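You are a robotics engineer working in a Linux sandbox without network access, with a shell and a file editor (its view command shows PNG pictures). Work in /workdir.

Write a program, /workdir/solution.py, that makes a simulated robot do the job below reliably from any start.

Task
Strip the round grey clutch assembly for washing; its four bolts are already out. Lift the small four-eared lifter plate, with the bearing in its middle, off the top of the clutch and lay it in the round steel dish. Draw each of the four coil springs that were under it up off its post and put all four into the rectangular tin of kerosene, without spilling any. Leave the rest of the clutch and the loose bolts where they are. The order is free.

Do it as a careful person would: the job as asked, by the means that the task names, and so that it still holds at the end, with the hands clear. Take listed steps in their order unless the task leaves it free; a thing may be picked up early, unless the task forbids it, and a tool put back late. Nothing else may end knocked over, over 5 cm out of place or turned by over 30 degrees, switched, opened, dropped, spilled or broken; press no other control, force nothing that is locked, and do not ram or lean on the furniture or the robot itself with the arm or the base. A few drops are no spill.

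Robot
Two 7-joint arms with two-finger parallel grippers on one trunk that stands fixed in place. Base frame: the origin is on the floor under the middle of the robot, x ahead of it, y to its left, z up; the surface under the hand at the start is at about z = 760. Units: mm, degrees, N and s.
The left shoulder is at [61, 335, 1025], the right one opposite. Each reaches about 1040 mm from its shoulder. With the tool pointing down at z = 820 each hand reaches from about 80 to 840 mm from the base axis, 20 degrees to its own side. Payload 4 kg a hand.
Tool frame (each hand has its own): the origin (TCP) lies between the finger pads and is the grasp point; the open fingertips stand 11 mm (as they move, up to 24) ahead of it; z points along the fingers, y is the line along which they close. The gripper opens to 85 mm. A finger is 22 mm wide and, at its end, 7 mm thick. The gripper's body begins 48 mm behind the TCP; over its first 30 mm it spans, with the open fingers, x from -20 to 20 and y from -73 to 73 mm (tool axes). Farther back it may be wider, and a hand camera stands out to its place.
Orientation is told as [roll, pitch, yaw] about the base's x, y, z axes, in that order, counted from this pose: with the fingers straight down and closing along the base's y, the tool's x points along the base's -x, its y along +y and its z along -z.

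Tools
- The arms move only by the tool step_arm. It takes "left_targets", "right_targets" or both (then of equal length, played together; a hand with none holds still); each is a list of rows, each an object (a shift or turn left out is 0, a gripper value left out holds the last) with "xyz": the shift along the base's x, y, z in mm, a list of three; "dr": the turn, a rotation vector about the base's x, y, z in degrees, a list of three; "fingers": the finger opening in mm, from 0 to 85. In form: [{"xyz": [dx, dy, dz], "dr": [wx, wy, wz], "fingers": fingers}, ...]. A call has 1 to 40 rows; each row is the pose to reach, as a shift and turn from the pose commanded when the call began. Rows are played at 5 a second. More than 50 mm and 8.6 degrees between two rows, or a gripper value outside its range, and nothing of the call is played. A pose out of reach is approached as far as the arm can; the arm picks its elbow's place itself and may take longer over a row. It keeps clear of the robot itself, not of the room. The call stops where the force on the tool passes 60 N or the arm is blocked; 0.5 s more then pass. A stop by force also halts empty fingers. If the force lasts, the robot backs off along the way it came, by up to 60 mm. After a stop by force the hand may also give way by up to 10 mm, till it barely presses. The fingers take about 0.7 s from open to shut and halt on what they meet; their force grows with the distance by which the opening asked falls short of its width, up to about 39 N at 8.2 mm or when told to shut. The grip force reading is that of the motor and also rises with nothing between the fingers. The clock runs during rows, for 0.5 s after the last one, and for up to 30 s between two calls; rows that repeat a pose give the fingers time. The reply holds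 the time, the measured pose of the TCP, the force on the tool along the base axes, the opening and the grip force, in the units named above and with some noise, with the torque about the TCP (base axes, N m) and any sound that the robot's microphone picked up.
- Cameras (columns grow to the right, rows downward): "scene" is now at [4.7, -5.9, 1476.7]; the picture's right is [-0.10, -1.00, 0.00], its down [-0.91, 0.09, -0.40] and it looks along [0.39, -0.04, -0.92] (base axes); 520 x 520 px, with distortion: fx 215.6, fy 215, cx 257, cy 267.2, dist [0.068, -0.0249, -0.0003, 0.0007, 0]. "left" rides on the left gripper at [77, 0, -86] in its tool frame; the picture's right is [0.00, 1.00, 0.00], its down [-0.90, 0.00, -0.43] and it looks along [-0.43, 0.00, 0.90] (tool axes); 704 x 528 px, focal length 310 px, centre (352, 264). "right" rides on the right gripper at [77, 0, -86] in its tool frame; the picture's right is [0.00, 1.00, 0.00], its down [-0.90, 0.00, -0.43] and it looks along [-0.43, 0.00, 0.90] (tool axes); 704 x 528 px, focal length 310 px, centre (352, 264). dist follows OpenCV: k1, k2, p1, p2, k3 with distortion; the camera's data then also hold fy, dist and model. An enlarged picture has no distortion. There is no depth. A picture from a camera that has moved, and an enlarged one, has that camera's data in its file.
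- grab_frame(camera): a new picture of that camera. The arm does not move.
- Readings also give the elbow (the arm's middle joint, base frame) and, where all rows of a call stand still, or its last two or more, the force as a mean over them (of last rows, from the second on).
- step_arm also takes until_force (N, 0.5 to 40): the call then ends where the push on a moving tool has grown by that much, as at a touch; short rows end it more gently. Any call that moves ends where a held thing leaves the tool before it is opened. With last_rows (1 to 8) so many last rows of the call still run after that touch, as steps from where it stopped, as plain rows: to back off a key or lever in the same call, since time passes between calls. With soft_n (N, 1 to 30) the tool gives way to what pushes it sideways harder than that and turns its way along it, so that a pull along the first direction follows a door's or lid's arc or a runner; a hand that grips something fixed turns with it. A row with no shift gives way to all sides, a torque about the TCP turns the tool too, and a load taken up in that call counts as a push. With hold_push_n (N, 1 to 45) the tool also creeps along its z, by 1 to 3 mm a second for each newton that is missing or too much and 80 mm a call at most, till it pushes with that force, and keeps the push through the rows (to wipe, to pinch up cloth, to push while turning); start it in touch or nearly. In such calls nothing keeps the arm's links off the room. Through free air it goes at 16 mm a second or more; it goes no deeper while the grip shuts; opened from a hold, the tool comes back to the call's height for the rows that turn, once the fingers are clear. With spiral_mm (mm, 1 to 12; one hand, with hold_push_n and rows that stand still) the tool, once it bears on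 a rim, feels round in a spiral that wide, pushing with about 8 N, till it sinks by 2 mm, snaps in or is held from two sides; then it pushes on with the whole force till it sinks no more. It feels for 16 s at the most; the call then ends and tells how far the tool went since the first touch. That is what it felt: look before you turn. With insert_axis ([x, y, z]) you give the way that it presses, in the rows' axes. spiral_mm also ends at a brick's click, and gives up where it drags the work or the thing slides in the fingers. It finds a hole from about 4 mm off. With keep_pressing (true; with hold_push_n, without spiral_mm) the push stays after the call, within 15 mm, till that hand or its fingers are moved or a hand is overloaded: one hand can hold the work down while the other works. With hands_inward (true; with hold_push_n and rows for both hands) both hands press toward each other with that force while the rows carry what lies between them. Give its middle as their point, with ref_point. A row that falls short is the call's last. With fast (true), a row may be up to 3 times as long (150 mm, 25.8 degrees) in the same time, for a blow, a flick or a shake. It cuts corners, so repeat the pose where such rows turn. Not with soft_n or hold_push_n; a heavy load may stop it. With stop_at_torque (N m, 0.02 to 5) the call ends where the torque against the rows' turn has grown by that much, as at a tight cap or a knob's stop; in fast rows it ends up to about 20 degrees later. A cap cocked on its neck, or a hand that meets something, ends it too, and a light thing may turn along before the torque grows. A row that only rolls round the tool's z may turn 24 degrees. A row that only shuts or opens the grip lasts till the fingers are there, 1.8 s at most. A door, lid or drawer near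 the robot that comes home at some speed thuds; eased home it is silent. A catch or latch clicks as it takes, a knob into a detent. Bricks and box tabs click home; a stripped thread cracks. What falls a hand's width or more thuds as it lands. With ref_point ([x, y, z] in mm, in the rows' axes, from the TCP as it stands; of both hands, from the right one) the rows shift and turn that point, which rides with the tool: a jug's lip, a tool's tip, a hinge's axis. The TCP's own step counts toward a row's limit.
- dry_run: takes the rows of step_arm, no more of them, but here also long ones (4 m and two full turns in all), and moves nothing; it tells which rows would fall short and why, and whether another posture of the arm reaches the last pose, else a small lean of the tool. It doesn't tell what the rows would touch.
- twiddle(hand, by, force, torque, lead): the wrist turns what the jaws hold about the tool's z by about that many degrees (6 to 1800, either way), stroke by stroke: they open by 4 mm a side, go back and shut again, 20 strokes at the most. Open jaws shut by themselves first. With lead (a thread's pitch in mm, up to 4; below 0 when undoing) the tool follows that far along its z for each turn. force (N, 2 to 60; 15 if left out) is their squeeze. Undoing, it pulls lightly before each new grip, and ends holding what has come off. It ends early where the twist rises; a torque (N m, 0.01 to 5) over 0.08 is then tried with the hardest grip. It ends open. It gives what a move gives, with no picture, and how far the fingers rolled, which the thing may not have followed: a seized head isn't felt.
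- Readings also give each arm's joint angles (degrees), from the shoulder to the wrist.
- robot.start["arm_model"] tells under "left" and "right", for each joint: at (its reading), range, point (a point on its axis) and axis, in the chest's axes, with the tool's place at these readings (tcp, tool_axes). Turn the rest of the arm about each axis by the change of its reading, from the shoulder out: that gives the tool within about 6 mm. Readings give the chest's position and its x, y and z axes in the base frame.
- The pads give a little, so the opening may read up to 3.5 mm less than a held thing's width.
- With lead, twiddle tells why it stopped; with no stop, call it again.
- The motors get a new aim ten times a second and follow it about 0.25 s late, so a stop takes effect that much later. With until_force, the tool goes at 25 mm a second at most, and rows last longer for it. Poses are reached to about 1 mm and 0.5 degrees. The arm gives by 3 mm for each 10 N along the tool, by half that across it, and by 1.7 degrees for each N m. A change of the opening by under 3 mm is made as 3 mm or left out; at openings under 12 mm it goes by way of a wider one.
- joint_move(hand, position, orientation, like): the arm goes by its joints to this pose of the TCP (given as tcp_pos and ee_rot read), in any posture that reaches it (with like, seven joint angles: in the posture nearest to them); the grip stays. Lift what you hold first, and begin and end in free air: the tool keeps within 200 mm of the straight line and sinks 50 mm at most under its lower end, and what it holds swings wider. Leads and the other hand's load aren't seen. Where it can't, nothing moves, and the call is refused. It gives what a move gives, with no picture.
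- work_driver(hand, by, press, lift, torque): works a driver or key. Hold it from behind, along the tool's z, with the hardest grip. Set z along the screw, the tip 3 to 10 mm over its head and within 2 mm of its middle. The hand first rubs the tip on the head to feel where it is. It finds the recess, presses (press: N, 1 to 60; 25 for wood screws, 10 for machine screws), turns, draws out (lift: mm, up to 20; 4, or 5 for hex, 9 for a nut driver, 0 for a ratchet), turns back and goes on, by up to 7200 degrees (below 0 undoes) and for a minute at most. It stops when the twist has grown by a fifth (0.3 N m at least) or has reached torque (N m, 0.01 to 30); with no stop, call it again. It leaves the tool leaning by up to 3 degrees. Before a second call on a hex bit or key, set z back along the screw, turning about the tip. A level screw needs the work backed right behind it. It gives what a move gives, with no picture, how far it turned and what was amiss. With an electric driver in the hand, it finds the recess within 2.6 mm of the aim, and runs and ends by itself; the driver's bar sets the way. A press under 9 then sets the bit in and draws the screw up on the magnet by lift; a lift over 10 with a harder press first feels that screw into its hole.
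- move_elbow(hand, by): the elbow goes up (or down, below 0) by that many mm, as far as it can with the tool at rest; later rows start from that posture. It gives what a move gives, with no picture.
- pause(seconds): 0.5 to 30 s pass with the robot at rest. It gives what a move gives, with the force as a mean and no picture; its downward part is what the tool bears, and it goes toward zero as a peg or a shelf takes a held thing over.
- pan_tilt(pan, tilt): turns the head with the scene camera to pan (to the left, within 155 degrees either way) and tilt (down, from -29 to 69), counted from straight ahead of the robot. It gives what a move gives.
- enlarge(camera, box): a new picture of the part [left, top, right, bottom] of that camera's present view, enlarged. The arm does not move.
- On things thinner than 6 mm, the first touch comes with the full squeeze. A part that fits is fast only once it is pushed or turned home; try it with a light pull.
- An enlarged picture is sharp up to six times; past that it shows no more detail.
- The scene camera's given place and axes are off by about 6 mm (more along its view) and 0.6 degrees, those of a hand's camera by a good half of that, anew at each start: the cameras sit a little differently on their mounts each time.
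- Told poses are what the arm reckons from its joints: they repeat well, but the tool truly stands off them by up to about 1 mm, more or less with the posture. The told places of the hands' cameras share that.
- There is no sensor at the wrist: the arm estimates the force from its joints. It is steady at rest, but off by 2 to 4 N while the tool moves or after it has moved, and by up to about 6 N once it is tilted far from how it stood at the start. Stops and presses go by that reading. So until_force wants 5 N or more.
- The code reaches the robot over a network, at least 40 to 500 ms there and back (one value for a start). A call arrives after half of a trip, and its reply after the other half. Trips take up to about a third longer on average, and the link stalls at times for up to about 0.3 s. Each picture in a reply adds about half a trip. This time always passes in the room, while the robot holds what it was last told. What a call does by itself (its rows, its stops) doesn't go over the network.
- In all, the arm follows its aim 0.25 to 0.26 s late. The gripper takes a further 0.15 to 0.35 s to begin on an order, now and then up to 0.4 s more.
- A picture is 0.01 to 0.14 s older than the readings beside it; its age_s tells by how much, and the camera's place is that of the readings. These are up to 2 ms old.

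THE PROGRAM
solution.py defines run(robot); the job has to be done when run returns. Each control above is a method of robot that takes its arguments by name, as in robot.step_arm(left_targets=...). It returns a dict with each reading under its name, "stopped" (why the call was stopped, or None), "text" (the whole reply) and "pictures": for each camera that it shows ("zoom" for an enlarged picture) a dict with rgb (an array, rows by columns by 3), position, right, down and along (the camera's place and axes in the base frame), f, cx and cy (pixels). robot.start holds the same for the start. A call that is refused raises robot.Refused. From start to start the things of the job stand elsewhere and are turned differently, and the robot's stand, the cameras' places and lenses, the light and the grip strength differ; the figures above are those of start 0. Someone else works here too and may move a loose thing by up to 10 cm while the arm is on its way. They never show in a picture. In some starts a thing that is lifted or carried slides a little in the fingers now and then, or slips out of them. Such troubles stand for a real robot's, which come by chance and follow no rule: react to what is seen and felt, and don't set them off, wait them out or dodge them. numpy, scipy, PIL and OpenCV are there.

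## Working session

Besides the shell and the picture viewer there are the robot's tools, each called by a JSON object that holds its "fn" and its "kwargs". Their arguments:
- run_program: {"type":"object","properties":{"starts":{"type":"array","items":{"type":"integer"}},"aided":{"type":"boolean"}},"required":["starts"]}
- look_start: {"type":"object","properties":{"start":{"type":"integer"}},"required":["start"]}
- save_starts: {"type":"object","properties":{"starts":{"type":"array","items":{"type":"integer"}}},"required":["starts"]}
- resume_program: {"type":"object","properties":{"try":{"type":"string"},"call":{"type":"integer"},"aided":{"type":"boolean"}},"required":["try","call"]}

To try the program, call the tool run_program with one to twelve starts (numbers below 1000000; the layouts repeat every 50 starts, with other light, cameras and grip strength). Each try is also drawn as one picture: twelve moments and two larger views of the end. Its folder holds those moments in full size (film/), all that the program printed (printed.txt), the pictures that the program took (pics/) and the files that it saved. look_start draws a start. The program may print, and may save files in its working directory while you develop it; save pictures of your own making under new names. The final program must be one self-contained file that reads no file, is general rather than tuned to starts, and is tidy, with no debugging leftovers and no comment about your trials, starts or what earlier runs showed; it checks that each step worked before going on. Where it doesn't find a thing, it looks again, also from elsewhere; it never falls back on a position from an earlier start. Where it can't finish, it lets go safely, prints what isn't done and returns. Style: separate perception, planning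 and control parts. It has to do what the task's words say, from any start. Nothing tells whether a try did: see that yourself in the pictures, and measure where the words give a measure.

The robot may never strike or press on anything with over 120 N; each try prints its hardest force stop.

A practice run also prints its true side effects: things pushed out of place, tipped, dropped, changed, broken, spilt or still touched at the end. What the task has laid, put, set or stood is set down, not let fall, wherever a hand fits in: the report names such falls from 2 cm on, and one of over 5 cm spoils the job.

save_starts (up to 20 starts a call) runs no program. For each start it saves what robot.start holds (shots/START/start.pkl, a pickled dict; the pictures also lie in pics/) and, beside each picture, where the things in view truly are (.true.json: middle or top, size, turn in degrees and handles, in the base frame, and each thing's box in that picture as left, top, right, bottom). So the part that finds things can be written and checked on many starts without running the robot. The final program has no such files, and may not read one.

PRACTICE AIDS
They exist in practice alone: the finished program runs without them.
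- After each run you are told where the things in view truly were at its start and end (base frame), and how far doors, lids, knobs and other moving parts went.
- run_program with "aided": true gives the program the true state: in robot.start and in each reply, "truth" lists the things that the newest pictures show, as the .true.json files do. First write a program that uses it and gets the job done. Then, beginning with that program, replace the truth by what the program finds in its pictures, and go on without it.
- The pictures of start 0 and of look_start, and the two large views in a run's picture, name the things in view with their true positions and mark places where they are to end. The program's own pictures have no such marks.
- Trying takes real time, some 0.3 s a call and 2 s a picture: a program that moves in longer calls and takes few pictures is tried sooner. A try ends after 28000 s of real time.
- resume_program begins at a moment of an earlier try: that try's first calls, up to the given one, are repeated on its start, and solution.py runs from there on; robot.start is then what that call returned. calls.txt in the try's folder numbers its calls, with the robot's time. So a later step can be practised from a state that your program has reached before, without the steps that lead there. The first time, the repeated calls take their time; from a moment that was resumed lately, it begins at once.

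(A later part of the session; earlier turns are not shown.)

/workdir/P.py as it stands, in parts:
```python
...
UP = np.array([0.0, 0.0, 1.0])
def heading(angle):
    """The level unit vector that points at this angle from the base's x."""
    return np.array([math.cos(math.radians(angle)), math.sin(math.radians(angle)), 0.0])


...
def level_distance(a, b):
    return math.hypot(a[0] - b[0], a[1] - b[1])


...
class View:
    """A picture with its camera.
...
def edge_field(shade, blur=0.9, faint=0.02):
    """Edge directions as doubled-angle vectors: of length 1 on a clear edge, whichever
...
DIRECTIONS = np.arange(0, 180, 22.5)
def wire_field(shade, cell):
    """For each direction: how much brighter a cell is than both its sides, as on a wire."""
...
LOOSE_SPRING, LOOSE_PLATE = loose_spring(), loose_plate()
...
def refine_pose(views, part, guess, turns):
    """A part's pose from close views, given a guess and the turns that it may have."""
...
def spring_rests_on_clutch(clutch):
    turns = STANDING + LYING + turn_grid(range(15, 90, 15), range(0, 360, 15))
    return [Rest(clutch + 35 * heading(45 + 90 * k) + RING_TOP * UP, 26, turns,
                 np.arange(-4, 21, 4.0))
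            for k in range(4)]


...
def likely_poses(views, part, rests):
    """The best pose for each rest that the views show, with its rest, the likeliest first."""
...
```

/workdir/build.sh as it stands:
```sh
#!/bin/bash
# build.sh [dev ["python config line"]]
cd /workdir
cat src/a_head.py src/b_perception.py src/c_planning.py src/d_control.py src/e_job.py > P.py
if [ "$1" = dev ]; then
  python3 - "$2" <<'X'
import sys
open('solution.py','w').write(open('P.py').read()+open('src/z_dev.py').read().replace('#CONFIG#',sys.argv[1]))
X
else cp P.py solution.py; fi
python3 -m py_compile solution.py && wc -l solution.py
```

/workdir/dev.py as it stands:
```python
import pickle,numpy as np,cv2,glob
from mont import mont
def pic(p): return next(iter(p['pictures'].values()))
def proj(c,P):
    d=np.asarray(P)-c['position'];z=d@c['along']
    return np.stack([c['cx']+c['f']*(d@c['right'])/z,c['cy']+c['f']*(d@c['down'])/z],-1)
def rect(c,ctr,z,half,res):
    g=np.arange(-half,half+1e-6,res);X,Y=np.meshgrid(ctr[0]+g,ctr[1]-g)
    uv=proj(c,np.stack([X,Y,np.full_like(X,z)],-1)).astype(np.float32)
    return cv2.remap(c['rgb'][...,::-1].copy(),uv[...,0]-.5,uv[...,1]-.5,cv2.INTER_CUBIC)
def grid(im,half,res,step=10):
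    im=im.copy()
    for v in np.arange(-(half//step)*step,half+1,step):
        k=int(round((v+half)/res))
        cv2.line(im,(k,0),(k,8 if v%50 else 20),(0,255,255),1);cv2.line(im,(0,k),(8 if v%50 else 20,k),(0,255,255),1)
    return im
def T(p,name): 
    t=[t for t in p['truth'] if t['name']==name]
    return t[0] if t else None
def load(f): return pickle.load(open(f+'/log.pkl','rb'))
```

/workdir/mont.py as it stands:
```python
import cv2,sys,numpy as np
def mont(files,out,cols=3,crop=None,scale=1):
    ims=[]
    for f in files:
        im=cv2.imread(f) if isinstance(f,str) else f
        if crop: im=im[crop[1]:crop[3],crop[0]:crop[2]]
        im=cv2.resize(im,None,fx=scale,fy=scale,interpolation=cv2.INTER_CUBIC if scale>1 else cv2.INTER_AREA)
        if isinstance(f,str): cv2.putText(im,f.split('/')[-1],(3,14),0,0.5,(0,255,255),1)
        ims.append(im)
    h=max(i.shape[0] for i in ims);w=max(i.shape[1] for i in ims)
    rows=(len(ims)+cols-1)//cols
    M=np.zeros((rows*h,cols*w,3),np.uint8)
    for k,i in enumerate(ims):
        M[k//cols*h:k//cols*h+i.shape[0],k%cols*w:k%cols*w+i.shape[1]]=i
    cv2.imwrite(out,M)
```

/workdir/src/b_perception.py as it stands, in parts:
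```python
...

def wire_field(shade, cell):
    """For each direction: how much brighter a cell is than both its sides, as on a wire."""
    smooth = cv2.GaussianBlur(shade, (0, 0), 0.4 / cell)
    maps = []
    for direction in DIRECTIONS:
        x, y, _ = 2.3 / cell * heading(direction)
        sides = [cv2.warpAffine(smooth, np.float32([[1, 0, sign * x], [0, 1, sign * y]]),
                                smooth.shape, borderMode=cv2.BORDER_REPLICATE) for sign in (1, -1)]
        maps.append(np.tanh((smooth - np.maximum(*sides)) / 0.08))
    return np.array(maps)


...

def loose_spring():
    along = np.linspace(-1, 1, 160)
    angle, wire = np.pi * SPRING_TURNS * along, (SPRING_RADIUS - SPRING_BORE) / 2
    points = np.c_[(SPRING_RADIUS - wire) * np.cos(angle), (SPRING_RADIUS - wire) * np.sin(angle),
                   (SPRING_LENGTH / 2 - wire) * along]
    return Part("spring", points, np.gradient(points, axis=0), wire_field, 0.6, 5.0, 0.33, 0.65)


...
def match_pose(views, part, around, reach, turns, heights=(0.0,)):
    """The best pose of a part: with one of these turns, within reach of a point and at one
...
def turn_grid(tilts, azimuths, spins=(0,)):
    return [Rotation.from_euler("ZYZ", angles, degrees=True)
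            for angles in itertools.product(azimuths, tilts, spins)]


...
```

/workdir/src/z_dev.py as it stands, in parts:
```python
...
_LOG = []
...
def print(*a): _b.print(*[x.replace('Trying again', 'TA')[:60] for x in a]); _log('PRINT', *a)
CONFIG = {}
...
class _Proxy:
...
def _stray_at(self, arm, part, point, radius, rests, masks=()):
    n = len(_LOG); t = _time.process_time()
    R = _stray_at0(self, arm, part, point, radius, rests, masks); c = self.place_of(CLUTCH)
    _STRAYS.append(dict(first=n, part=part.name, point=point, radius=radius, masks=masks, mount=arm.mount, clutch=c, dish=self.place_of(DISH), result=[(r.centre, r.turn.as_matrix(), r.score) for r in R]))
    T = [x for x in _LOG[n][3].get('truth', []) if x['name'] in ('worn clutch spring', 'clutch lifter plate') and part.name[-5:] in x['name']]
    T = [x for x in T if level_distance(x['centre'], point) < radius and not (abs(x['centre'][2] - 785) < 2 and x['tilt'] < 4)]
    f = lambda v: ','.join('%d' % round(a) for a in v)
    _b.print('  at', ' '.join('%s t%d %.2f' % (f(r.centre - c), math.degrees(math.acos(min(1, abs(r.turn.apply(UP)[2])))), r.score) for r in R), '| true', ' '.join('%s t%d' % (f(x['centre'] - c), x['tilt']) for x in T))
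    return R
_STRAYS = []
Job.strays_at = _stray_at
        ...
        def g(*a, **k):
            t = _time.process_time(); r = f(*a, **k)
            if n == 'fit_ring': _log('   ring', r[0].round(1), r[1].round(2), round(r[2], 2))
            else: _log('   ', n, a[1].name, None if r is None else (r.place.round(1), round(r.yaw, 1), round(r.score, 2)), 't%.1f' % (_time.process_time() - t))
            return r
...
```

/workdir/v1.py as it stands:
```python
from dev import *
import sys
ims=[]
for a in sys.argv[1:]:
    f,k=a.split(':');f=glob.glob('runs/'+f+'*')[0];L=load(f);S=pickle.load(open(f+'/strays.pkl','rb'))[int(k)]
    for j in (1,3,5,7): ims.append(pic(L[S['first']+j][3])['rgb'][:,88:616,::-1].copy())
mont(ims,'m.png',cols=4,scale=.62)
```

{"fn": "run_program", "kwargs": {"starts": [112,114,115,116], "aided": true}}

```text
start 112: the program ran to its end; ended at 365 s after 177 calls; force stops 0; side effects: none; picture: runs/011_start112/film.png
truly, at the start (base frame, mm): clutch lifter plate middle [650.0, -51.0, 804.0], turned -90.0 degrees; parts dish top [657.0, -490.0, 774.0], turned -142.0 degrees; worn clutch spring middle [668.0, -69.0, 785.0], turned -90.0 degrees; kerosene wash tin middle [625.0, 303.0, 797.0], turned -97.0 degrees; worn clutch spring middle [632.0, -32.0, 785.0], turned -90.0 degrees; worn clutch spring middle [632.0, -69.0, 785.0], turned -90.0 degrees; lifter bearing ring middle [650.0, -50.0, 804.0], turned to 0.0 degrees (shut 0.0, open 360.0); ribbed clutch hub middle [650.0, -50.0, 778.0], turned -90.0 degrees; clutch pressure plate middle [650.0, -50.0, 780.0], turned -90.0 degrees
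truly, at the end (base frame, mm): clutch lifter plate middle [655.0, -492.0, 778.0], turned -90.0 degrees; parts dish top [657.0, -490.0, 774.0], turned -142.0 degrees; kerosene wash tin middle [625.0, 303.0, 797.0], turned -97.0 degrees; worn clutch spring middle [633.0, -4.0, 806.0], turned -93.0 degrees; lifter bearing ring middle [655.0, -491.0, 778.0], turned to -0.0 degrees (shut 0.0, open 360.0); steel parts dish middle [657.0, -490.0, 781.0], turned -142.0 degrees; ribbed clutch hub middle [650.0, -50.0, 778.0], turned -90.0 degrees; clutch pressure plate middle [650.0, -50.0, 780.0], turned -90.0 degrees; clutch bolt middle [790.0, -169.0, 771.0], turned -90.0 degrees; clutch bolt middle [828.0, -214.0, 765.0], turned -5.0 degrees
truly, parts that move: lifter bearing ring turns from 0 (shut) to 360 (open) degrees: 0 at the start, 0 to 0 on the way, -0 at the end; main bearing ring turns from 0 (shut) to 360 (open) degrees: 0 at the start, 0 to 0 on the way, 0 at the end; connecting rod turns from 0 (shut) to 360 (open) degrees: 0 at the start, 0 to 0 on the way, 0 at the end; lower bearing ring turns from 0 (shut) to 360 (open) degrees: 0 at the start, 0 to 0 on the way, 0 at the end
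TA: injected at -10.
TA: injected at 30.
  at  | true -16,46,45 t0
  at  | true -16,46,45 t0
  at  | true -16,46,45 t0
  at  | true -16,46,45 t0
Not done: 3 of 4 springs are in the tin.
clock 364.7 calls 177

start 114: the program ran to its end; ended at 273 s after 164 calls; force stops 0; side effects: none; picture: runs/011_start114/film.png
truly, at the start (base frame, mm): clutch lifter plate middle [600.0, -1.0, 804.0], turned -90.0 degrees; parts dish top [745.0, -370.0, 774.0], turned -158.0 degrees; worn clutch spring middle [618.0, -18.0, 785.0], turned -90.0 degrees; kerosene wash tin middle [639.0, 209.0, 797.0], turned -53.0 degrees; worn clutch spring middle [618.0, 18.0, 785.0], turned -90.0 degrees; worn clutch spring middle [582.0, 18.0, 785.0], turned -90.0 degrees; worn clutch spring middle [582.0, -18.0, 785.0], turned -90.0 degrees; lifter bearing ring middle [600.0, 0.0, 804.0], turned to 0.0 degrees (shut 0.0, open 360.0)
truly, at the end (base frame, mm): clutch lifter plate middle [745.0, -371.0, 778.0], turned -90.0 degrees; parts dish top [745.0, -370.0, 774.0], turned -158.0 degrees; kerosene wash tin middle [639.0, 209.0, 797.0], turned -53.0 degrees; worn clutch spring middle [623.0, 35.0, 806.0], turned -83.0 degrees; lifter bearing ring middle [745.0, -370.0, 778.0], turned to -0.0 degrees (shut 0.0, open 360.0); steel parts dish middle [745.0, -370.0, 781.0], turned -158.0 degrees; clutch bolt middle [740.0, -119.0, 771.0], turned -90.0 degrees; clutch bolt middle [778.0, -163.0, 765.0], turned -5.0 degrees; ribbed clutch hub middle [600.0, 0.0, 778.0], turned -90.0 degrees; clutch bolt middle [803.0, -164.0, 765.0], turned 57.0 degrees; clutch pressure plate middle [600.0, 0.0, 780.0], turned -90.0 degrees
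truly, parts that move: lifter bearing ring turns from 0 (shut) to 360 (open) degrees: 0 at the start, 0 to 0 on the way, -0 at the end; left carton flap turns from 0 (shut) to 200 (open) degrees: 183.1 at the start, 183.1 to 183.1 on the way, 183.1 at the end; main bearing ring turns from 0 (shut) to 360 (open) degrees: 0 at the start, 0 to 0 on the way, 0 at the end; connecting rod turns from 0 (shut) to 360 (open) degrees: 0 at the start, 0 to 0 on the way, 0 at the end
TA: injected at 25.
  at  | true 22,35,44 t0
  at  | true 22,35,44 t0
  at  | true 22,35,44 t0
  at  | true 22,35,44 t0
  at  | true 
Not done: 3 of 4 springs are in the tin.
clock 272.9 calls 164

start 115: the program ran to its end; ended at 392 s after 190 calls; force stops 0; side effects: none; picture: runs/011_start115/film.png
truly, at the start (base frame, mm): clutch lifter plate middle [650.0, -51.0, 804.0], turned -90.0 degrees; parts dish top [753.0, -372.0, 774.0], turned 49.0 degrees; worn clutch spring middle [668.0, -69.0, 785.0], turned -90.0 degrees; kerosene wash tin middle [477.0, 239.0, 797.0], turned -85.0 degrees; worn clutch spring middle [668.0, -32.0, 785.0], turned -90.0 degrees; worn clutch spring middle [632.0, -32.0, 785.0], turned -90.0 degrees; worn clutch spring middle [632.0, -69.0, 785.0], turned -90.0 degrees; lifter bearing ring middle [650.0, -50.0, 804.0], turned to 0.0 degrees (shut 0.0, open 360.0); ribbed clutch hub middle [650.0, -50.0, 778.0], turned -90.0 degrees; clutch pressure plate middle [650.0, -50.0, 780.0], turned -90.0 degrees
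truly, at the end (base frame, mm): clutch lifter plate middle [752.0, -373.0, 778.0], turned -94.0 degrees; parts dish top [753.0, -372.0, 774.0], turned 49.0 degrees; kerosene wash tin middle [477.0, 239.0, 797.0], turned -85.0 degrees; worn clutch spring middle [621.0, -8.0, 806.0], turned -92.0 degrees; lifter bearing ring middle [752.0, -372.0, 778.0], turned to 0.3 degrees (shut 0.0, open 360.0); steel parts dish middle [753.0, -372.0, 781.0], turned 49.0 degrees; ribbed clutch hub middle [650.0, -50.0, 778.0], turned -90.0 degrees; clutch pressure plate middle [650.0, -50.0, 780.0], turned -90.0 degrees; clutch bolt middle [790.0, -169.0, 771.0], turned -90.0 degrees; clutch bolt middle [828.0, -214.0, 765.0], turned -5.0 degrees
truly, parts that move: lifter bearing ring turns from 0 (shut) to 360 (open) degrees: 0 at the start, 0 to 0.3 on the way, 0.3 at the end; main bearing ring turns from 0 (shut) to 360 (open) degrees: 0 at the start, 0 to 0 on the way, 0 at the end; connecting rod turns from 0 (shut) to 360 (open) degrees: 0 at the start, 0 to 0 on the way, 0 at the end; lower bearing ring turns from 0 (shut) to 360 (open) degrees: 0 at the start, 0 to 0 on the way, 0 at the end
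18 travel/rise [649.9, -48.8, 875.7] ['stopped in row 3 (right hand): the held thing left the tool; the comma']
TA: the part slipped in the fingers.
TA: injected at 31.
  at  | true -30,42,45 t0
  at  | true -29,42,45 t0
  at  | true -29,42,45 t0
  at  | true -29,42,45 t0
  at  | true -29,42,45 t0
Not done: 3 of 4 springs are in the tin.
clock 391.6 calls 190

start 116: the program ran to its end; ended at 316 s after 189 calls; force stops 0; side effects: none; picture: runs/011_start116/film.png
truly, at the start (base frame, mm): clutch lifter plate middle [600.0, 49.0, 804.0], turned -90.0 degrees; parts dish top [682.0, -378.0, 774.0], turned 100.0 degrees; worn clutch spring middle [618.0, 31.0, 785.0], turned -90.0 degrees; kerosene wash tin middle [535.0, 323.0, 797.0], turned -75.0 degrees; worn clutch spring middle [618.0, 68.0, 785.0], turned -90.0 degrees; worn clutch spring middle [582.0, 68.0, 785.0], turned -90.0 degrees; worn clutch spring middle [582.0, 31.0, 785.0], turned -90.0 degrees; lifter bearing ring middle [600.0, 50.0, 804.0], turned to 0.0 degrees (shut 0.0, open 360.0); ribbed clutch hub middle [600.0, 50.0, 778.0], turned -90.0 degrees; clutch pressure plate middle [600.0, 50.0, 780.0], turned -90.0 degrees
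truly, at the end (base frame, mm): clutch lifter plate middle [680.0, -379.0, 778.0], turned -90.0 degrees; parts dish top [682.0, -378.0, 774.0], turned 100.0 degrees; kerosene wash tin middle [535.0, 323.0, 797.0], turned -75.0 degrees; worn clutch spring middle [581.0, 85.0, 806.0], turned -75.0 degrees; lifter bearing ring middle [681.0, -378.0, 778.0], turned to 0.0 degrees (shut 0.0, open 360.0); steel parts dish middle [682.0, -378.0, 781.0], turned 100.0 degrees; ribbed clutch hub middle [600.0, 50.0, 778.0], turned -90.0 degrees; clutch pressure plate middle [600.0, 50.0, 780.0], turned -90.0 degrees; clutch bolt middle [740.0, -69.0, 771.0], turned -90.0 degrees; clutch bolt middle [778.0, -114.0, 765.0], turned -5.0 degrees
truly, parts that move: lifter bearing ring turns from 0 (shut) to 360 (open) degrees: 0 at the start, 0 to 0 on the way, 0 at the end; left carton flap turns from 0 (shut) to 200 (open) degrees: 183.1 at the start, 183.1 to 183.1 on the way, 183.1 at the end; main bearing ring turns from 0 (shut) to 360 (open) degrees: 0 at the start, 0 to 0 on the way, 0 at the end; connecting rod turns from 0 (shut) to 360 (open) degrees: 0 at the start, 0 to 0 on the way, 0 at the end
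TA: injected at -14.
TA: injected at 19.
  at  | true -20,34,45 t0
  at  | true -19,34,45 t0
  at  | true -19,34,45 t0
  at  | true -19,34,45 t0
  at  | true -19,34,45 t0
Not done: 3 of 4 springs are in the tin.
clock 316.0 calls 189
```

```bash
cd /workdir && python3 v1.py 011_start112:0 011_start115:0 011_start116:0; cat > data2.py <<'X'
from dev import *
import sys
D=[]
for f in sorted(sum([glob.glob('runs/'+a+'*') for a in sys.argv[1:]],[])):
    try: L=load(f);S=pickle.load(open(f+'/strays.pkl','rb'))
    except Exception as e: continue
    for k,s in enumerate(S):
        T={}
        for l in L[s['first']:s['first']+8]:
            for t in l[3].get('truth',[]):
                if t['name'] in('worn clutch spring','clutch lifter plate'): T[tuple(t['centre'])]=t
        D.append(dict(s,id=f[5:8]+f[13:]+':%d'%k,pics=[pic(L[s['first']+j][3]) for j in(1,3,5,7)],truth=list(T.values())))
pickle.dump(D,open('sites.pkl','wb'));print(len(D))
X
python3 data2.py 010 011
```

```text
63
```

View /workdir/m.png

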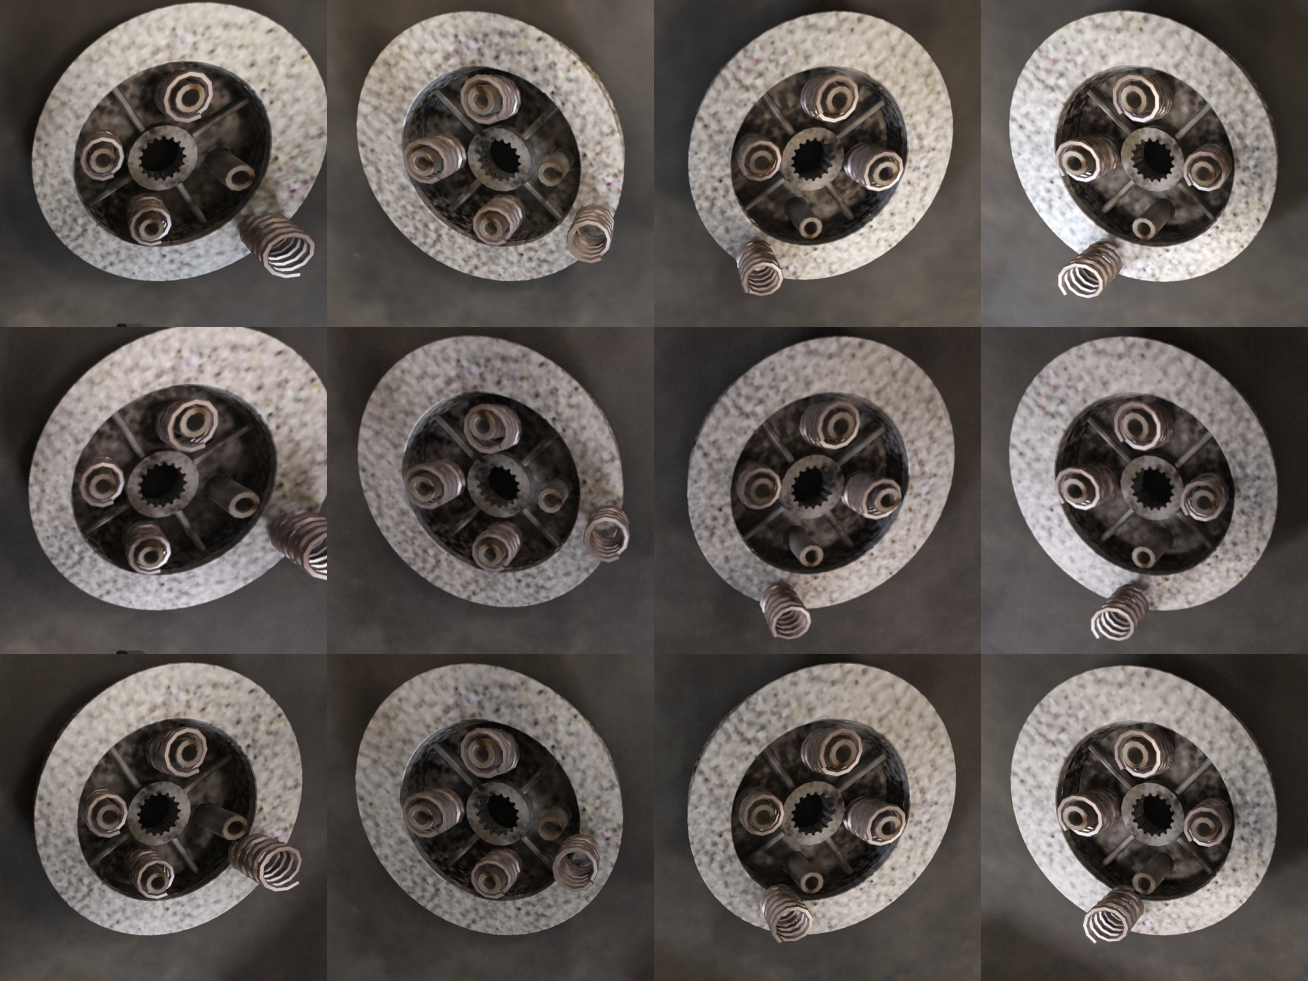

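```bash
cd /workdir && cat > t15.py <<'X'
import pickle,time,sys,itertools
import P
from P import *
from multiprocessing import Pool
D=[d for d in pickle.load(open('sites.pkl','rb')) if d['part']=='spring' and d['radius']==76]
keep=[];last=None
for d in D:
    key=(d['id'].split(':')[0],len(d['masks']),tuple(sorted(tuple(np.round(np.array(t['centre'])/4)) for t in d['truth'])))
    if key!=last: keep.append(d)
    last=key
D=keep
def sh(m,x,y): return cv2.warpAffine(m,np.float32([[1,0,x],[0,1,y]]),m.shape,borderMode=cv2.BORDER_REPLICATE)
def edges(shade,cell,off=1.1,faint=.03,blur=.7):
    f=edge_field(shade,blur,faint);M=[]
    for d in DIRECTIONS:
        m=f@np.float32(heading(2*d)[:2]);x,y,_=off/cell*heading(d)
        M.append((sh(m,x,y)+sh(m,-x,-y))/2)
    return np.array(M)
def both(s,c): return np.maximum(wire_field(s,c),wire_field(-s,c))
def mix(s,c): return (np.maximum(wire_field(s,c),0)+edges(s,c))/2
def mx(s,c): return np.maximum(wire_field(s,c),.7*edges(s,c))
F=dict(ridge=wire_field,both=both,edges=edges,mix=mix,mx=mx)
def one(a):
    d,name=a;cv2.setNumThreads(1)
    part=P.LOOSE_SPRING=P.LOOSE_SPRING._replace(field=F[name],likely=0)
    vs=[View(p,d['mount'],85,d['masks']) for p in d['pics']];c=d['clutch']
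    T=[t for t in d['truth'] if 'spring' in t['name'] and level_distance(t['centre'],c)<58 and not(abs(t['centre'][2]-785)<2 and t['tilt']<4)]
    R=[(g.score,refine_pose(vs,part,g.centre,r.turns)) for g,r in likely_poses(vs,part,spring_rests_on_clutch(c))]
    tr=[max([(r.score,s,np.linalg.norm(r.centre-t['centre'])) for s,r in R if np.linalg.norm(r.centre-t['centre'])<9],default=(0,0,0)) for t in T]
    fa=max([r.score for s,r in R if all(np.linalg.norm(r.centre-t['centre'])>15 for t in T)],default=0)
    return d['id'],[t['tilt'] for t in T],tr,fa
for name in sys.argv[1:]:
    R=Pool(2).map(one,[(d,name) for d in D])
    print(name,'TRUE',' '.join('%d:%.2f/%.0f'%(t,x[0],x[2]) for i,ts,tr,fa in R for t,x in zip(ts,tr)))
    print('   FALSE',np.sort([r[3] for r in R]).round(2)[-8:])
X
time python3 t15.py ridge both edges mix mx
```

```text
ridge TRUE 53:0.24/3 53:0.25/5 55:0.30/5 54:0.28/4 0:0.52/2 0:0.52/8 90:0.68/4 0:0.60/3 90:0.71/4 0:0.56/2 90:0.93/1 90:0.94/1 45:0.00/0 90:0.93/1 0:0.47/8 0:0.54/7 0:0.00/0 0:0.46/7 0:0.47/2 0:0.40/2 0:0.44/3 0:0.42/2 0:0.60/5 0:0.44/3 0:0.46/3 0:0.57/6 0:0.39/7 0:0.40/7 0:0.42/1 0:0.44/1
   FALSE [0.34 0.35 0.36 0.36 0.38 0.39 0.4  0.43]
both TRUE 53:0.00/0 53:0.00/0 55:0.00/0 54:0.00/0 0:0.67/2 0:0.00/0 90:0.80/7 0:0.71/2 90:0.82/5 0:0.67/1 90:0.96/1 90:0.96/1 45:0.00/0 90:0.96/1 0:0.00/0 0:0.00/0 0:0.00/0 0:0.00/0 0:0.69/4 0:0.67/4 0:0.69/4 0:0.68/4 0:0.68/2 0:0.62/1 0:0.68/2 0:0.64/1 0:0.66/0 0:0.65/2 0:0.73/6 0:0.62/3
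   FALSE [0.62 0.62 0.62 0.63 0.64 0.65 0.65 0.71]
edges TRUE 53:0.00/0 53:0.00/0 55:0.00/0 54:0.00/0 0:0.67/5 0:0.69/5 90:0.59/5 0:0.68/4 90:0.61/6 0:0.67/4 90:0.74/2 90:0.73/2 45:0.00/0 90:0.74/2 0:0.66/8 0:0.68/3 0:0.66/3 0:0.62/8 0:0.69/3 0:0.67/3 0:0.70/3 0:0.69/4 0:0.69/4 0:0.67/4 0:0.67/4 0:0.63/1 0:0.64/3 0:0.65/3 0:0.65/3 0:0.66/3
   FALSE [0.45 0.46 0.46 0.46 0.47 0.49 0.49 0.49]
Still running in the background as job /tmp/bash_jobs.1000/638244366775 (pid 3460).
```

```bash
tail -4 /tmp/bash_jobs.1000/638244366775/stdout; tail -4 /tmp/bash_jobs.1000/638244366775/stderr
```

```text
mix TRUE 53:0.43/5 53:0.43/5 55:0.45/5 54:0.43/5 0:0.69/2 0:0.70/4 90:0.70/5 0:0.69/1 90:0.69/6 0:0.70/2 90:0.85/2 90:0.85/2 45:0.00/0 90:0.85/1 0:0.65/8 0:0.63/8 0:0.66/9 0:0.00/0 0:0.68/2 0:0.66/3 0:0.68/2 0:0.66/3 0:0.66/8 0:0.67/3 0:0.68/5 0:0.64/2 0:0.64/1 0:0.61/1 0:0.63/1 0:0.64/1
   FALSE [0.44 0.45 0.45 0.45 0.45 0.46 0.47 0.47]
mx TRUE 53:0.53/5 53:0.54/5 55:0.55/6 54:0.54/6 0:0.81/3 0:0.84/4 90:0.84/4 0:0.81/2 90:0.85/5 0:0.80/1 90:0.97/2 90:0.97/1 45:0.00/0 90:0.97/2 0:0.79/6 0:0.77/7 0:0.79/7 0:0.79/6 0:0.77/2 0:0.77/6 0:0.80/6 0:0.77/3 0:0.80/7 0:0.80/3 0:0.80/4 0:0.79/3 0:0.77/1 0:0.74/1 0:0.75/1 0:0.74/1
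   FALSE [0.58 0.58 0.58 0.58 0.58 0.59 0.59 0.61]

real	12m39.798s
user	22m15.308s
sys	0m5.807s
```

```bash
cd /workdir && python3 - <<'X'
p='src/b_perception.py';s=open(p).read()
i=s.index('def wire_field');j=s.index('def loose_spring')
s=s[:i]+'''def both_sides(plane, direction, cells):
    """The plane shifted by so many cells in a direction, and against it."""
    x, y, _ = cells * heading(direction)
    return [cv2.warpAffine(plane, np.float32([[1, 0, sign * x], [0, 1, sign * y]]), plane.shape,
                           borderMode=cv2.BORDER_REPLICATE) for sign in (1, -1)]


def rim_field(shade, cell):
    """For each direction: how clearly an edge runs across it."""
    field = edge_field(shade, 0.7, 0.03)
    return np.array([field @ np.float32(heading(2 * direction)[:2]) for direction in DIRECTIONS])


def wire_field(shade, cell):
    """For each direction: how clearly a wire runs across it, brighter than both its sides
    or, less tellingly, between two edges."""
    smooth = cv2.GaussianBlur(shade, (0, 0), 0.4 / cell)
    maps = []
    for direction, rims in zip(DIRECTIONS, rim_field(shade, cell)):
        bright = np.tanh((smooth - np.maximum(*both_sides(smooth, direction, 2.3 / cell))) / 0.08)
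        maps.append(np.maximum(bright, 0.35 * sum(both_sides(rims, direction, 1.1 / cell))))
    return np.array(maps)


'''+s[j:]
s=s.replace("0.6, 5.0, 0.33, 0.65)","0.6, 5.0, 0.5, 0.66)")
open(p,'w').write(s)
p='src/z_dev.py';s=open(p).read()
s=s.replace("""    return R
_STRAYS""","""    if CONFIG.get('oracle'):
        V = [View(next(iter(_LOG[n + j][3]['pictures'].values())), arm.mount, 85, masks) for j in (1, 3, 5, 7)]
        R = [r for r in R if any(np.linalg.norm(x['centre'] - r.centre) < 9 for x in T)]
        for x in T:
            if all(np.linalg.norm(x['centre'] - r.centre) >= 9 for r in R) and x['centre'][2] > 779:
                t = min(x['tilt'], 180 - x['tilt'])
                R.append(match_pose(V, part, np.array(x['centre']) + 1.5 * UP, 2, turn_grid([t], range(0, 360, 10), range(0, 360, 45)), [-2, 0, 2]))
    return R
_STRAYS""")
open(p,'w').write(s)
X
./build.sh dev "CONFIG.update(spring=4, p=.9, spring_at=(-8,38), oracle=True)"
```

```text
1331 solution.py
```

{"fn": "run_program", "kwargs": {"starts": [117,118,119,150], "aided": true}}

```text
start 117: the program ran to its end; ended at 310 s after 165 calls; force stops 0; side effects: none; picture: runs/012_start117/film.png
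truly, at the start (base frame, mm): clutch lifter plate middle [600.0, -1.0, 804.0], turned -90.0 degrees; parts dish top [555.0, -336.0, 774.0], turned 83.0 degrees; worn clutch spring middle [618.0, -19.0, 785.0], turned -90.0 degrees; kerosene wash tin middle [520.0, 357.0, 797.0], turned 156.0 degrees; worn clutch spring middle [618.0, 18.0, 785.0], turned -90.0 degrees; worn clutch spring middle [582.0, 18.0, 785.0], turned -90.0 degrees; worn clutch spring middle [582.0, -19.0, 785.0], turned -90.0 degrees; lifter bearing ring middle [600.0, 0.0, 804.0], turned to 0.0 degrees (shut 0.0, open 360.0); steel parts dish middle [555.0, -336.0, 781.0], turned 83.0 degrees; ribbed clutch hub middle [600.0, 0.0, 778.0], turned -90.0 degrees; clutch pressure plate middle [600.0, 0.0, 780.0], turned -90.0 degrees; clutch bolt middle [740.0, -119.0, 771.0], turned -90.0 degrees
truly, at the end (base frame, mm): clutch lifter plate middle [555.0, -337.0, 778.0], turned -90.0 degrees; parts dish top [555.0, -336.0, 774.0], turned 83.0 degrees; kerosene wash tin middle [520.0, 357.0, 797.0], turned 156.0 degrees; worn clutch spring middle [546.0, 367.0, 772.0], turned 133.0 degrees; lifter bearing ring middle [555.0, -336.0, 778.0], turned to -0.0 degrees (shut 0.0, open 360.0); steel parts dish middle [555.0, -336.0, 781.0], turned 83.0 degrees; clutch bolt middle [740.0, -119.0, 771.0], turned -90.0 degrees; clutch bolt middle [778.0, -164.0, 765.0], turned -5.0 degrees; ribbed clutch hub middle [600.0, 0.0, 778.0], turned -90.0 degrees; clutch bolt middle [803.0, -164.0, 765.0], turned 57.0 degrees; clutch pressure plate middle [600.0, 0.0, 780.0], turned -90.0 degrees
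truly, parts that move: lifter bearing ring turns from 0 (shut) to 360 (open) degrees: 0 at the start, 0 to 0 on the way, -0 at the end; main bearing ring turns from 0 (shut) to 360 (open) degrees: 0 at the start, 0 to 0 on the way, 0 at the end
TA: injected at 14.
  at  | true 
  at  | true 
  at  | true 
  at  | true 
  at -46,134,8 t87 0.98 | true -45,132,7 t90
Done: the lifter plate lies in the dish and the springs are 
clock 309.6 calls 165

start 118: the program ran to its end; ended at 216 s after 114 calls; force stops 0; side effects: none; picture: runs/012_start118/film.png
truly, at the start (base frame, mm): clutch lifter plate middle [600.0, -51.0, 804.0], turned -90.0 degrees; parts dish top [486.0, -468.0, 774.0], turned 23.0 degrees; worn clutch spring middle [618.0, -69.0, 785.0], turned -90.0 degrees; kerosene wash tin middle [512.0, 280.0, 797.0], turned -179.0 degrees; worn clutch spring middle [618.0, -32.0, 785.0], turned -90.0 degrees; worn clutch spring middle [582.0, -32.0, 785.0], turned -90.0 degrees; worn clutch spring middle [582.0, -69.0, 785.0], turned -90.0 degrees; steel parts dish middle [486.0, -468.0, 781.0], turned 23.0 degrees; lifter bearing ring middle [600.0, -50.0, 804.0], turned to 0.0 degrees (shut 0.0, open 360.0); ribbed clutch hub middle [600.0, -50.0, 778.0], turned -90.0 degrees; clutch pressure plate middle [600.0, -50.0, 780.0], turned -90.0 degrees; clutch bolt middle [740.0, -169.0, 771.0], turned -90.0 degrees; clutch bolt middle [778.0, -214.0, 765.0], turned -5.0 degrees
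truly, at the end (base frame, mm): clutch lifter plate middle [485.0, -468.0, 778.0], turned -90.0 degrees; parts dish top [486.0, -468.0, 774.0], turned 23.0 degrees; worn clutch spring middle [489.0, 260.0, 778.0], turned -96.0 degrees; kerosene wash tin middle [512.0, 280.0, 797.0], turned -179.0 degrees; worn clutch spring middle [536.0, 259.0, 778.0], turned -94.0 degrees; worn clutch spring middle [537.0, 299.0, 772.0], turned 19.0 degrees; worn clutch spring middle [490.0, 300.0, 778.0], turned -98.0 degrees; lifter bearing ring middle [485.0, -467.0, 778.0], turned to -0.0 degrees (shut 0.0, open 360.0); steel parts dish middle [486.0, -468.0, 781.0], turned 23.0 degrees; clutch bolt middle [740.0, -169.0, 771.0], turned -90.0 degrees; ribbed clutch hub middle [600.0, -50.0, 778.0], turned -90.0 degrees; clutch pressure plate middle [600.0, -50.0, 780.0], turned -90.0 degrees; clutch bolt middle [778.0, -214.0, 765.0], turned -5.0 degrees; clutch bolt middle [803.0, -214.0, 765.0], turned 57.0 degrees; clutch bolt middle [806.0, -173.0, 765.0], turned 35.0 degrees
truly, parts that move: lifter bearing ring turns from 0 (shut) to 360 (open) degrees: 0 at the start, 0 to 0 on the way, -0 at the end; main bearing ring turns from 0 (shut) to 360 (open) degrees: 0 at the start, 0 to 0 on the way, 0 at the end; connecting rod turns from 0 (shut) to 360 (open) degrees: 0 at the start, 0 to 0 on the way, 0 at the end
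TA: injected at 0.
  at -6,52,40 t84 0.86 | true -7,49,38 t90
Done: the lifter plate lies in the dish and the springs are 
clock 216.1 calls 114

start 119: the program ran to its end; ended at 485 s after 267 calls; force stops 0; side effects: lifter tipped; lifter was dropped, not set down; picture: runs/012_start119/film.png
truly, at the start (base frame, mm): clutch lifter plate middle [650.0, -1.0, 804.0], turned -90.0 degrees; parts dish top [477.0, -94.0, 774.0], turned -119.0 degrees; worn clutch spring middle [668.0, -19.0, 785.0], turned -90.0 degrees; kerosene wash tin middle [573.0, 276.0, 797.0], turned -48.0 degrees; worn clutch spring middle [668.0, 18.0, 785.0], turned -90.0 degrees; worn clutch spring middle [632.0, 18.0, 785.0], turned -90.0 degrees; worn clutch spring middle [632.0, -19.0, 785.0], turned -90.0 degrees; steel parts dish middle [477.0, -94.0, 781.0], turned -119.0 degrees; lifter bearing ring middle [650.0, 0.0, 804.0], turned to 0.0 degrees (shut 0.0, open 360.0); ribbed clutch hub middle [650.0, 0.0, 778.0], turned -90.0 degrees; clutch pressure plate middle [650.0, 0.0, 780.0], turned -90.0 degrees
truly, at the end (base frame, mm): clutch lifter plate middle [467.0, -108.0, 778.0], turned 2.0 degrees; parts dish top [477.0, -94.0, 774.0], turned -119.0 degrees; kerosene wash tin middle [573.0, 276.0, 797.0], turned -48.0 degrees; worn clutch spring middle [647.0, 21.0, 789.0], turned -177.0 degrees; lifter bearing ring middle [466.0, -108.0, 778.0], turned to -0.3 degrees (shut 0.0, open 360.0); steel parts dish middle [477.0, -94.0, 781.0], turned -119.0 degrees; clutch bolt middle [790.0, -119.0, 771.0], turned -90.0 degrees; ribbed clutch hub middle [650.0, 0.0, 778.0], turned -90.0 degrees
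truly, parts that move: lifter bearing ring turns from 0 (shut) to 360 (open) degrees: 0 at the start, -0.3 to 0 on the way, -0.3 at the end; main bearing ring turns from 0 (shut) to 360 (open) degrees: 0 at the start, 0 to 0 on the way, 0 at the end; connecting rod turns from 0 (shut) to 360 (open) degrees: 0 at the start, 0 to 0 on the way, 0 at the end
19 travel/glide [522.3, -100.2, 875.9] ['stopped in row 7 (right hand): the held thing left the tool; the comma']
TA: the part slipped in the fingers.
TA: the pictures of the clutch don't agree.
TA: injected at 26.
  at -35,13,40 t81 0.81 | true -35,14,38 t90
TA: injected at 14.
  at -3,23,29 t84 0.93 | true -3,21,28 t83
  at -4,21,29 t90 0.93 | true -3,21,28 t83
  at -3,21,30 t90 0.93 | true -3,20,28 t83
TA: there is no room for the fingers round a spring.
  at -3,22,30 t90 0.93 | true -3,21,28 t83
TA: there is no room for the fingers round a spring.
  at -3,21,29 t86 0.94 | true -3,20,28 t83
TA: there is no room for the fingers round a spring.
  at -3,23,28 t86 0.93 | true -3,21,28 t83
TA: there is no room for the fingers round a spring.
  at -3,22,30 t90 0.94 | true -3,21,28 t83
TA: there is no room for the fingers round a spring.
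  at -3,23,28 t90 0.93 | true -3,21,28 t83
TA: there is no room for the fingers round a spring.
  at -3,22,30 t90 0.91 | true -3,21,28 t83
TA: there is no room for the fingers round a spring.
  at -4,22,30 t86 0.92 | true -3,21,28 t83
TA: there is no room for the fingers round a spring.
  at -3,22,30 t90 0.93 | true -3,21,28 t83
TA: there is no room for the fingers round a spring.
Not done: 3 of 4 springs are in the tin.
clock 484.8 calls 267

start 150: the program ran to its end; ended at 357 s after 177 calls; force stops 0; side effects: none; picture: runs/012_start150/film.png
truly, at the start (base frame, mm): clutch lifter plate middle [600.0, -1.0, 804.0], turned -90.0 degrees; parts dish top [596.0, -445.0, 774.0], turned 0.0 degrees; worn clutch spring middle [618.0, -19.0, 785.0], turned -90.0 degrees; kerosene wash tin middle [455.0, 219.0, 797.0], turned -12.0 degrees; worn clutch spring middle [618.0, 18.0, 785.0], turned -90.0 degrees; worn clutch spring middle [582.0, 18.0, 785.0], turned -90.0 degrees; worn clutch spring middle [582.0, -19.0, 785.0], turned -90.0 degrees; lifter bearing ring middle [600.0, 0.0, 804.0], turned to 0.0 degrees (shut 0.0, open 360.0); ribbed clutch hub middle [600.0, 0.0, 778.0], turned -90.0 degrees; clutch pressure plate middle [600.0, 0.0, 780.0], turned -90.0 degrees
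truly, at the end (base frame, mm): clutch lifter plate middle [595.0, -450.0, 778.0], turned -91.0 degrees; parts dish top [596.0, -445.0, 774.0], turned 0.0 degrees; kerosene wash tin middle [455.0, 219.0, 797.0], turned -12.0 degrees; worn clutch spring middle [484.0, 246.0, 772.0], turned -5.0 degrees; lifter bearing ring middle [595.0, -449.0, 778.0], turned to 0.0 degrees (shut 0.0, open 360.0); steel parts dish middle [596.0, -445.0, 781.0], turned 0.0 degrees; clutch bolt middle [740.0, -119.0, 771.0], turned -90.0 degrees; clutch bolt middle [778.0, -164.0, 765.0], turned -5.0 degrees; ribbed clutch hub middle [600.0, 0.0, 778.0], turned -90.0 degrees; clutch bolt middle [803.0, -164.0, 765.0], turned 57.0 degrees; clutch pressure plate middle [600.0, 0.0, 780.0], turned -90.0 degrees
truly, parts that move: lifter bearing ring turns from 0 (shut) to 360 (open) degrees: 0 at the start, 0 to 0 on the way, 0 at the end; main bearing ring turns from 0 (shut) to 360 (open) degrees: 0 at the start, 0 to 0 on the way, 0 at the end; connecting rod turns from 0 (shut) to 360 (open) degrees: 0 at the start, 0 to 0 on the way, 0 at the end; lower bearing ring turns from 0 (shut) to 360 (open) degrees: 0 at the start, 0 to 0 on the way, 0 at the end
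TA: injected at 33.
  at -33,40,45 t29 0.80 | true -28,35,46 t0
TA: injected at 24.
  at -3,16,30 t81 0.94 | true -3,14,30 t78
TA: the fingers met something on their way down.
  at -3,16,30 t81 0.94 | true -3,13,30 t78
  at -2,15,30 t81 0.93 | true -3,14,30 t78
  at -3,16,30 t81 0.95 | true -3,15,30 t78
Done: the lifter plate lies in the dish and the springs are 
clock 357.2 calls 177
```

```bash
cd /workdir && grep -n "ring\|PRINT" runs/012_start119/log.txt | head -8 | cut -c1-150; python3 - <<'X'
from dev import *
import re
L=load('runs/012_start119')
txt=open('runs/012_start119/log.txt').read().split('\n')
i=[k for k,l in enumerate(txt) if "don't agree" in l][0]
print('\n'.join(l[:140] for l in txt[i-12:i]))
n=[int(l.split()[-1]) for l in txt[i-12:i] if 'grab_frame' in l][-3:]
ims=[pic(L[k][3])['rgb'][0:400,150:550,::-1].copy() for k in n]
D=pickle.load(open('strays.pkl','rb'))
for d in D:
    if d['id'] in('102:9','104:9','108:9','106:9','110:9','111:9'): ims.append(cv2.resize(d['close'][1]['rgb'][64:464,152:552,::-1].copy(),(400,400)))
mont(ims,'m.png',cols=3,scale=.8)
X
```

```text
35:   ring [ 6.486e+02 -6.000e-01  7.584e+02] [-2.91  1.75 -5.56  0.38 -0.22 -0.07] 0.27
46:PRINT Trying again: the part slipped in the fingers.
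57:   ring [ 6.486e+02 -6.000e-01  7.604e+02] [-2.91  1.75 -5.56  0.38 -0.22 -0.07] 0.88
58:PRINT Trying again: the pictures of the clutch don't agree.
83:   ring [ 6.485e+02 -3.000e-01  7.611e+02] [-2.44  3.01 -7.91  0.33 -0.15 -0.05] 0.27
115:   ring [6.503e+02 4.000e-01 7.611e+02] [-4.72  2.5  -1.69  0.11  0.33  0.09] 0.47
118:GRASP spring Grasp(tips=array([631.87453824,  18.72076267, 792.92376089]), yaw=151.4399347546644, opening=30.0, width=17.0, gap=0.8, hang=20.8, ra
129:PRINT Trying again: injected at 26.
PRINT Trying again: the part slipped in the fingers.
21 travel/glide r 37.0 [479.1, -97.0, 1021.4] [-0.1, 0.0, -45.0] F [-0.1, 0.9, -1.7] w 84.8 j [16, 26, -20, 79, 9, 76, 98] []
22 grab_frame {'camera': 'right'} 6
    locate dish (array([474.8, -93.3, 761.1]), 0.0, 0.83) t0.2
23 travel/glide r 39.6 [672.6, -29.1, 875.7] [-0.2, 0.1, -49.9] F [-0.5, 1.3, 0.7] w 85.2 j [22, 63, -15, 34, 13, 84, 100] []
24 grab_frame {'camera': 'right'} 7
    locate clutch (array([ 6.492e+02, -6.000e-01,  7.551e+02]), 0.0, 0.8) t0.1
    locate clutch (array([648.6,  -0. , 758.1]), 0.0, 0.96) t0.0
    locate clutch (array([648.1,  -0. , 761.1]), 0.0, 0.88) t0.0
    locate clutch (array([645.8,  -0. , 764.1]), 0.0, 0.48) t0.0
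    locate clutch (array([648.3,  -2. , 767.1]), 0.0, 0.41) t0.0
   ring [ 6.486e+02 -6.000e-01  7.604e+02] [-2.91  1.75 -5.56  0.38 -0.22 -0.07] 0.88
```

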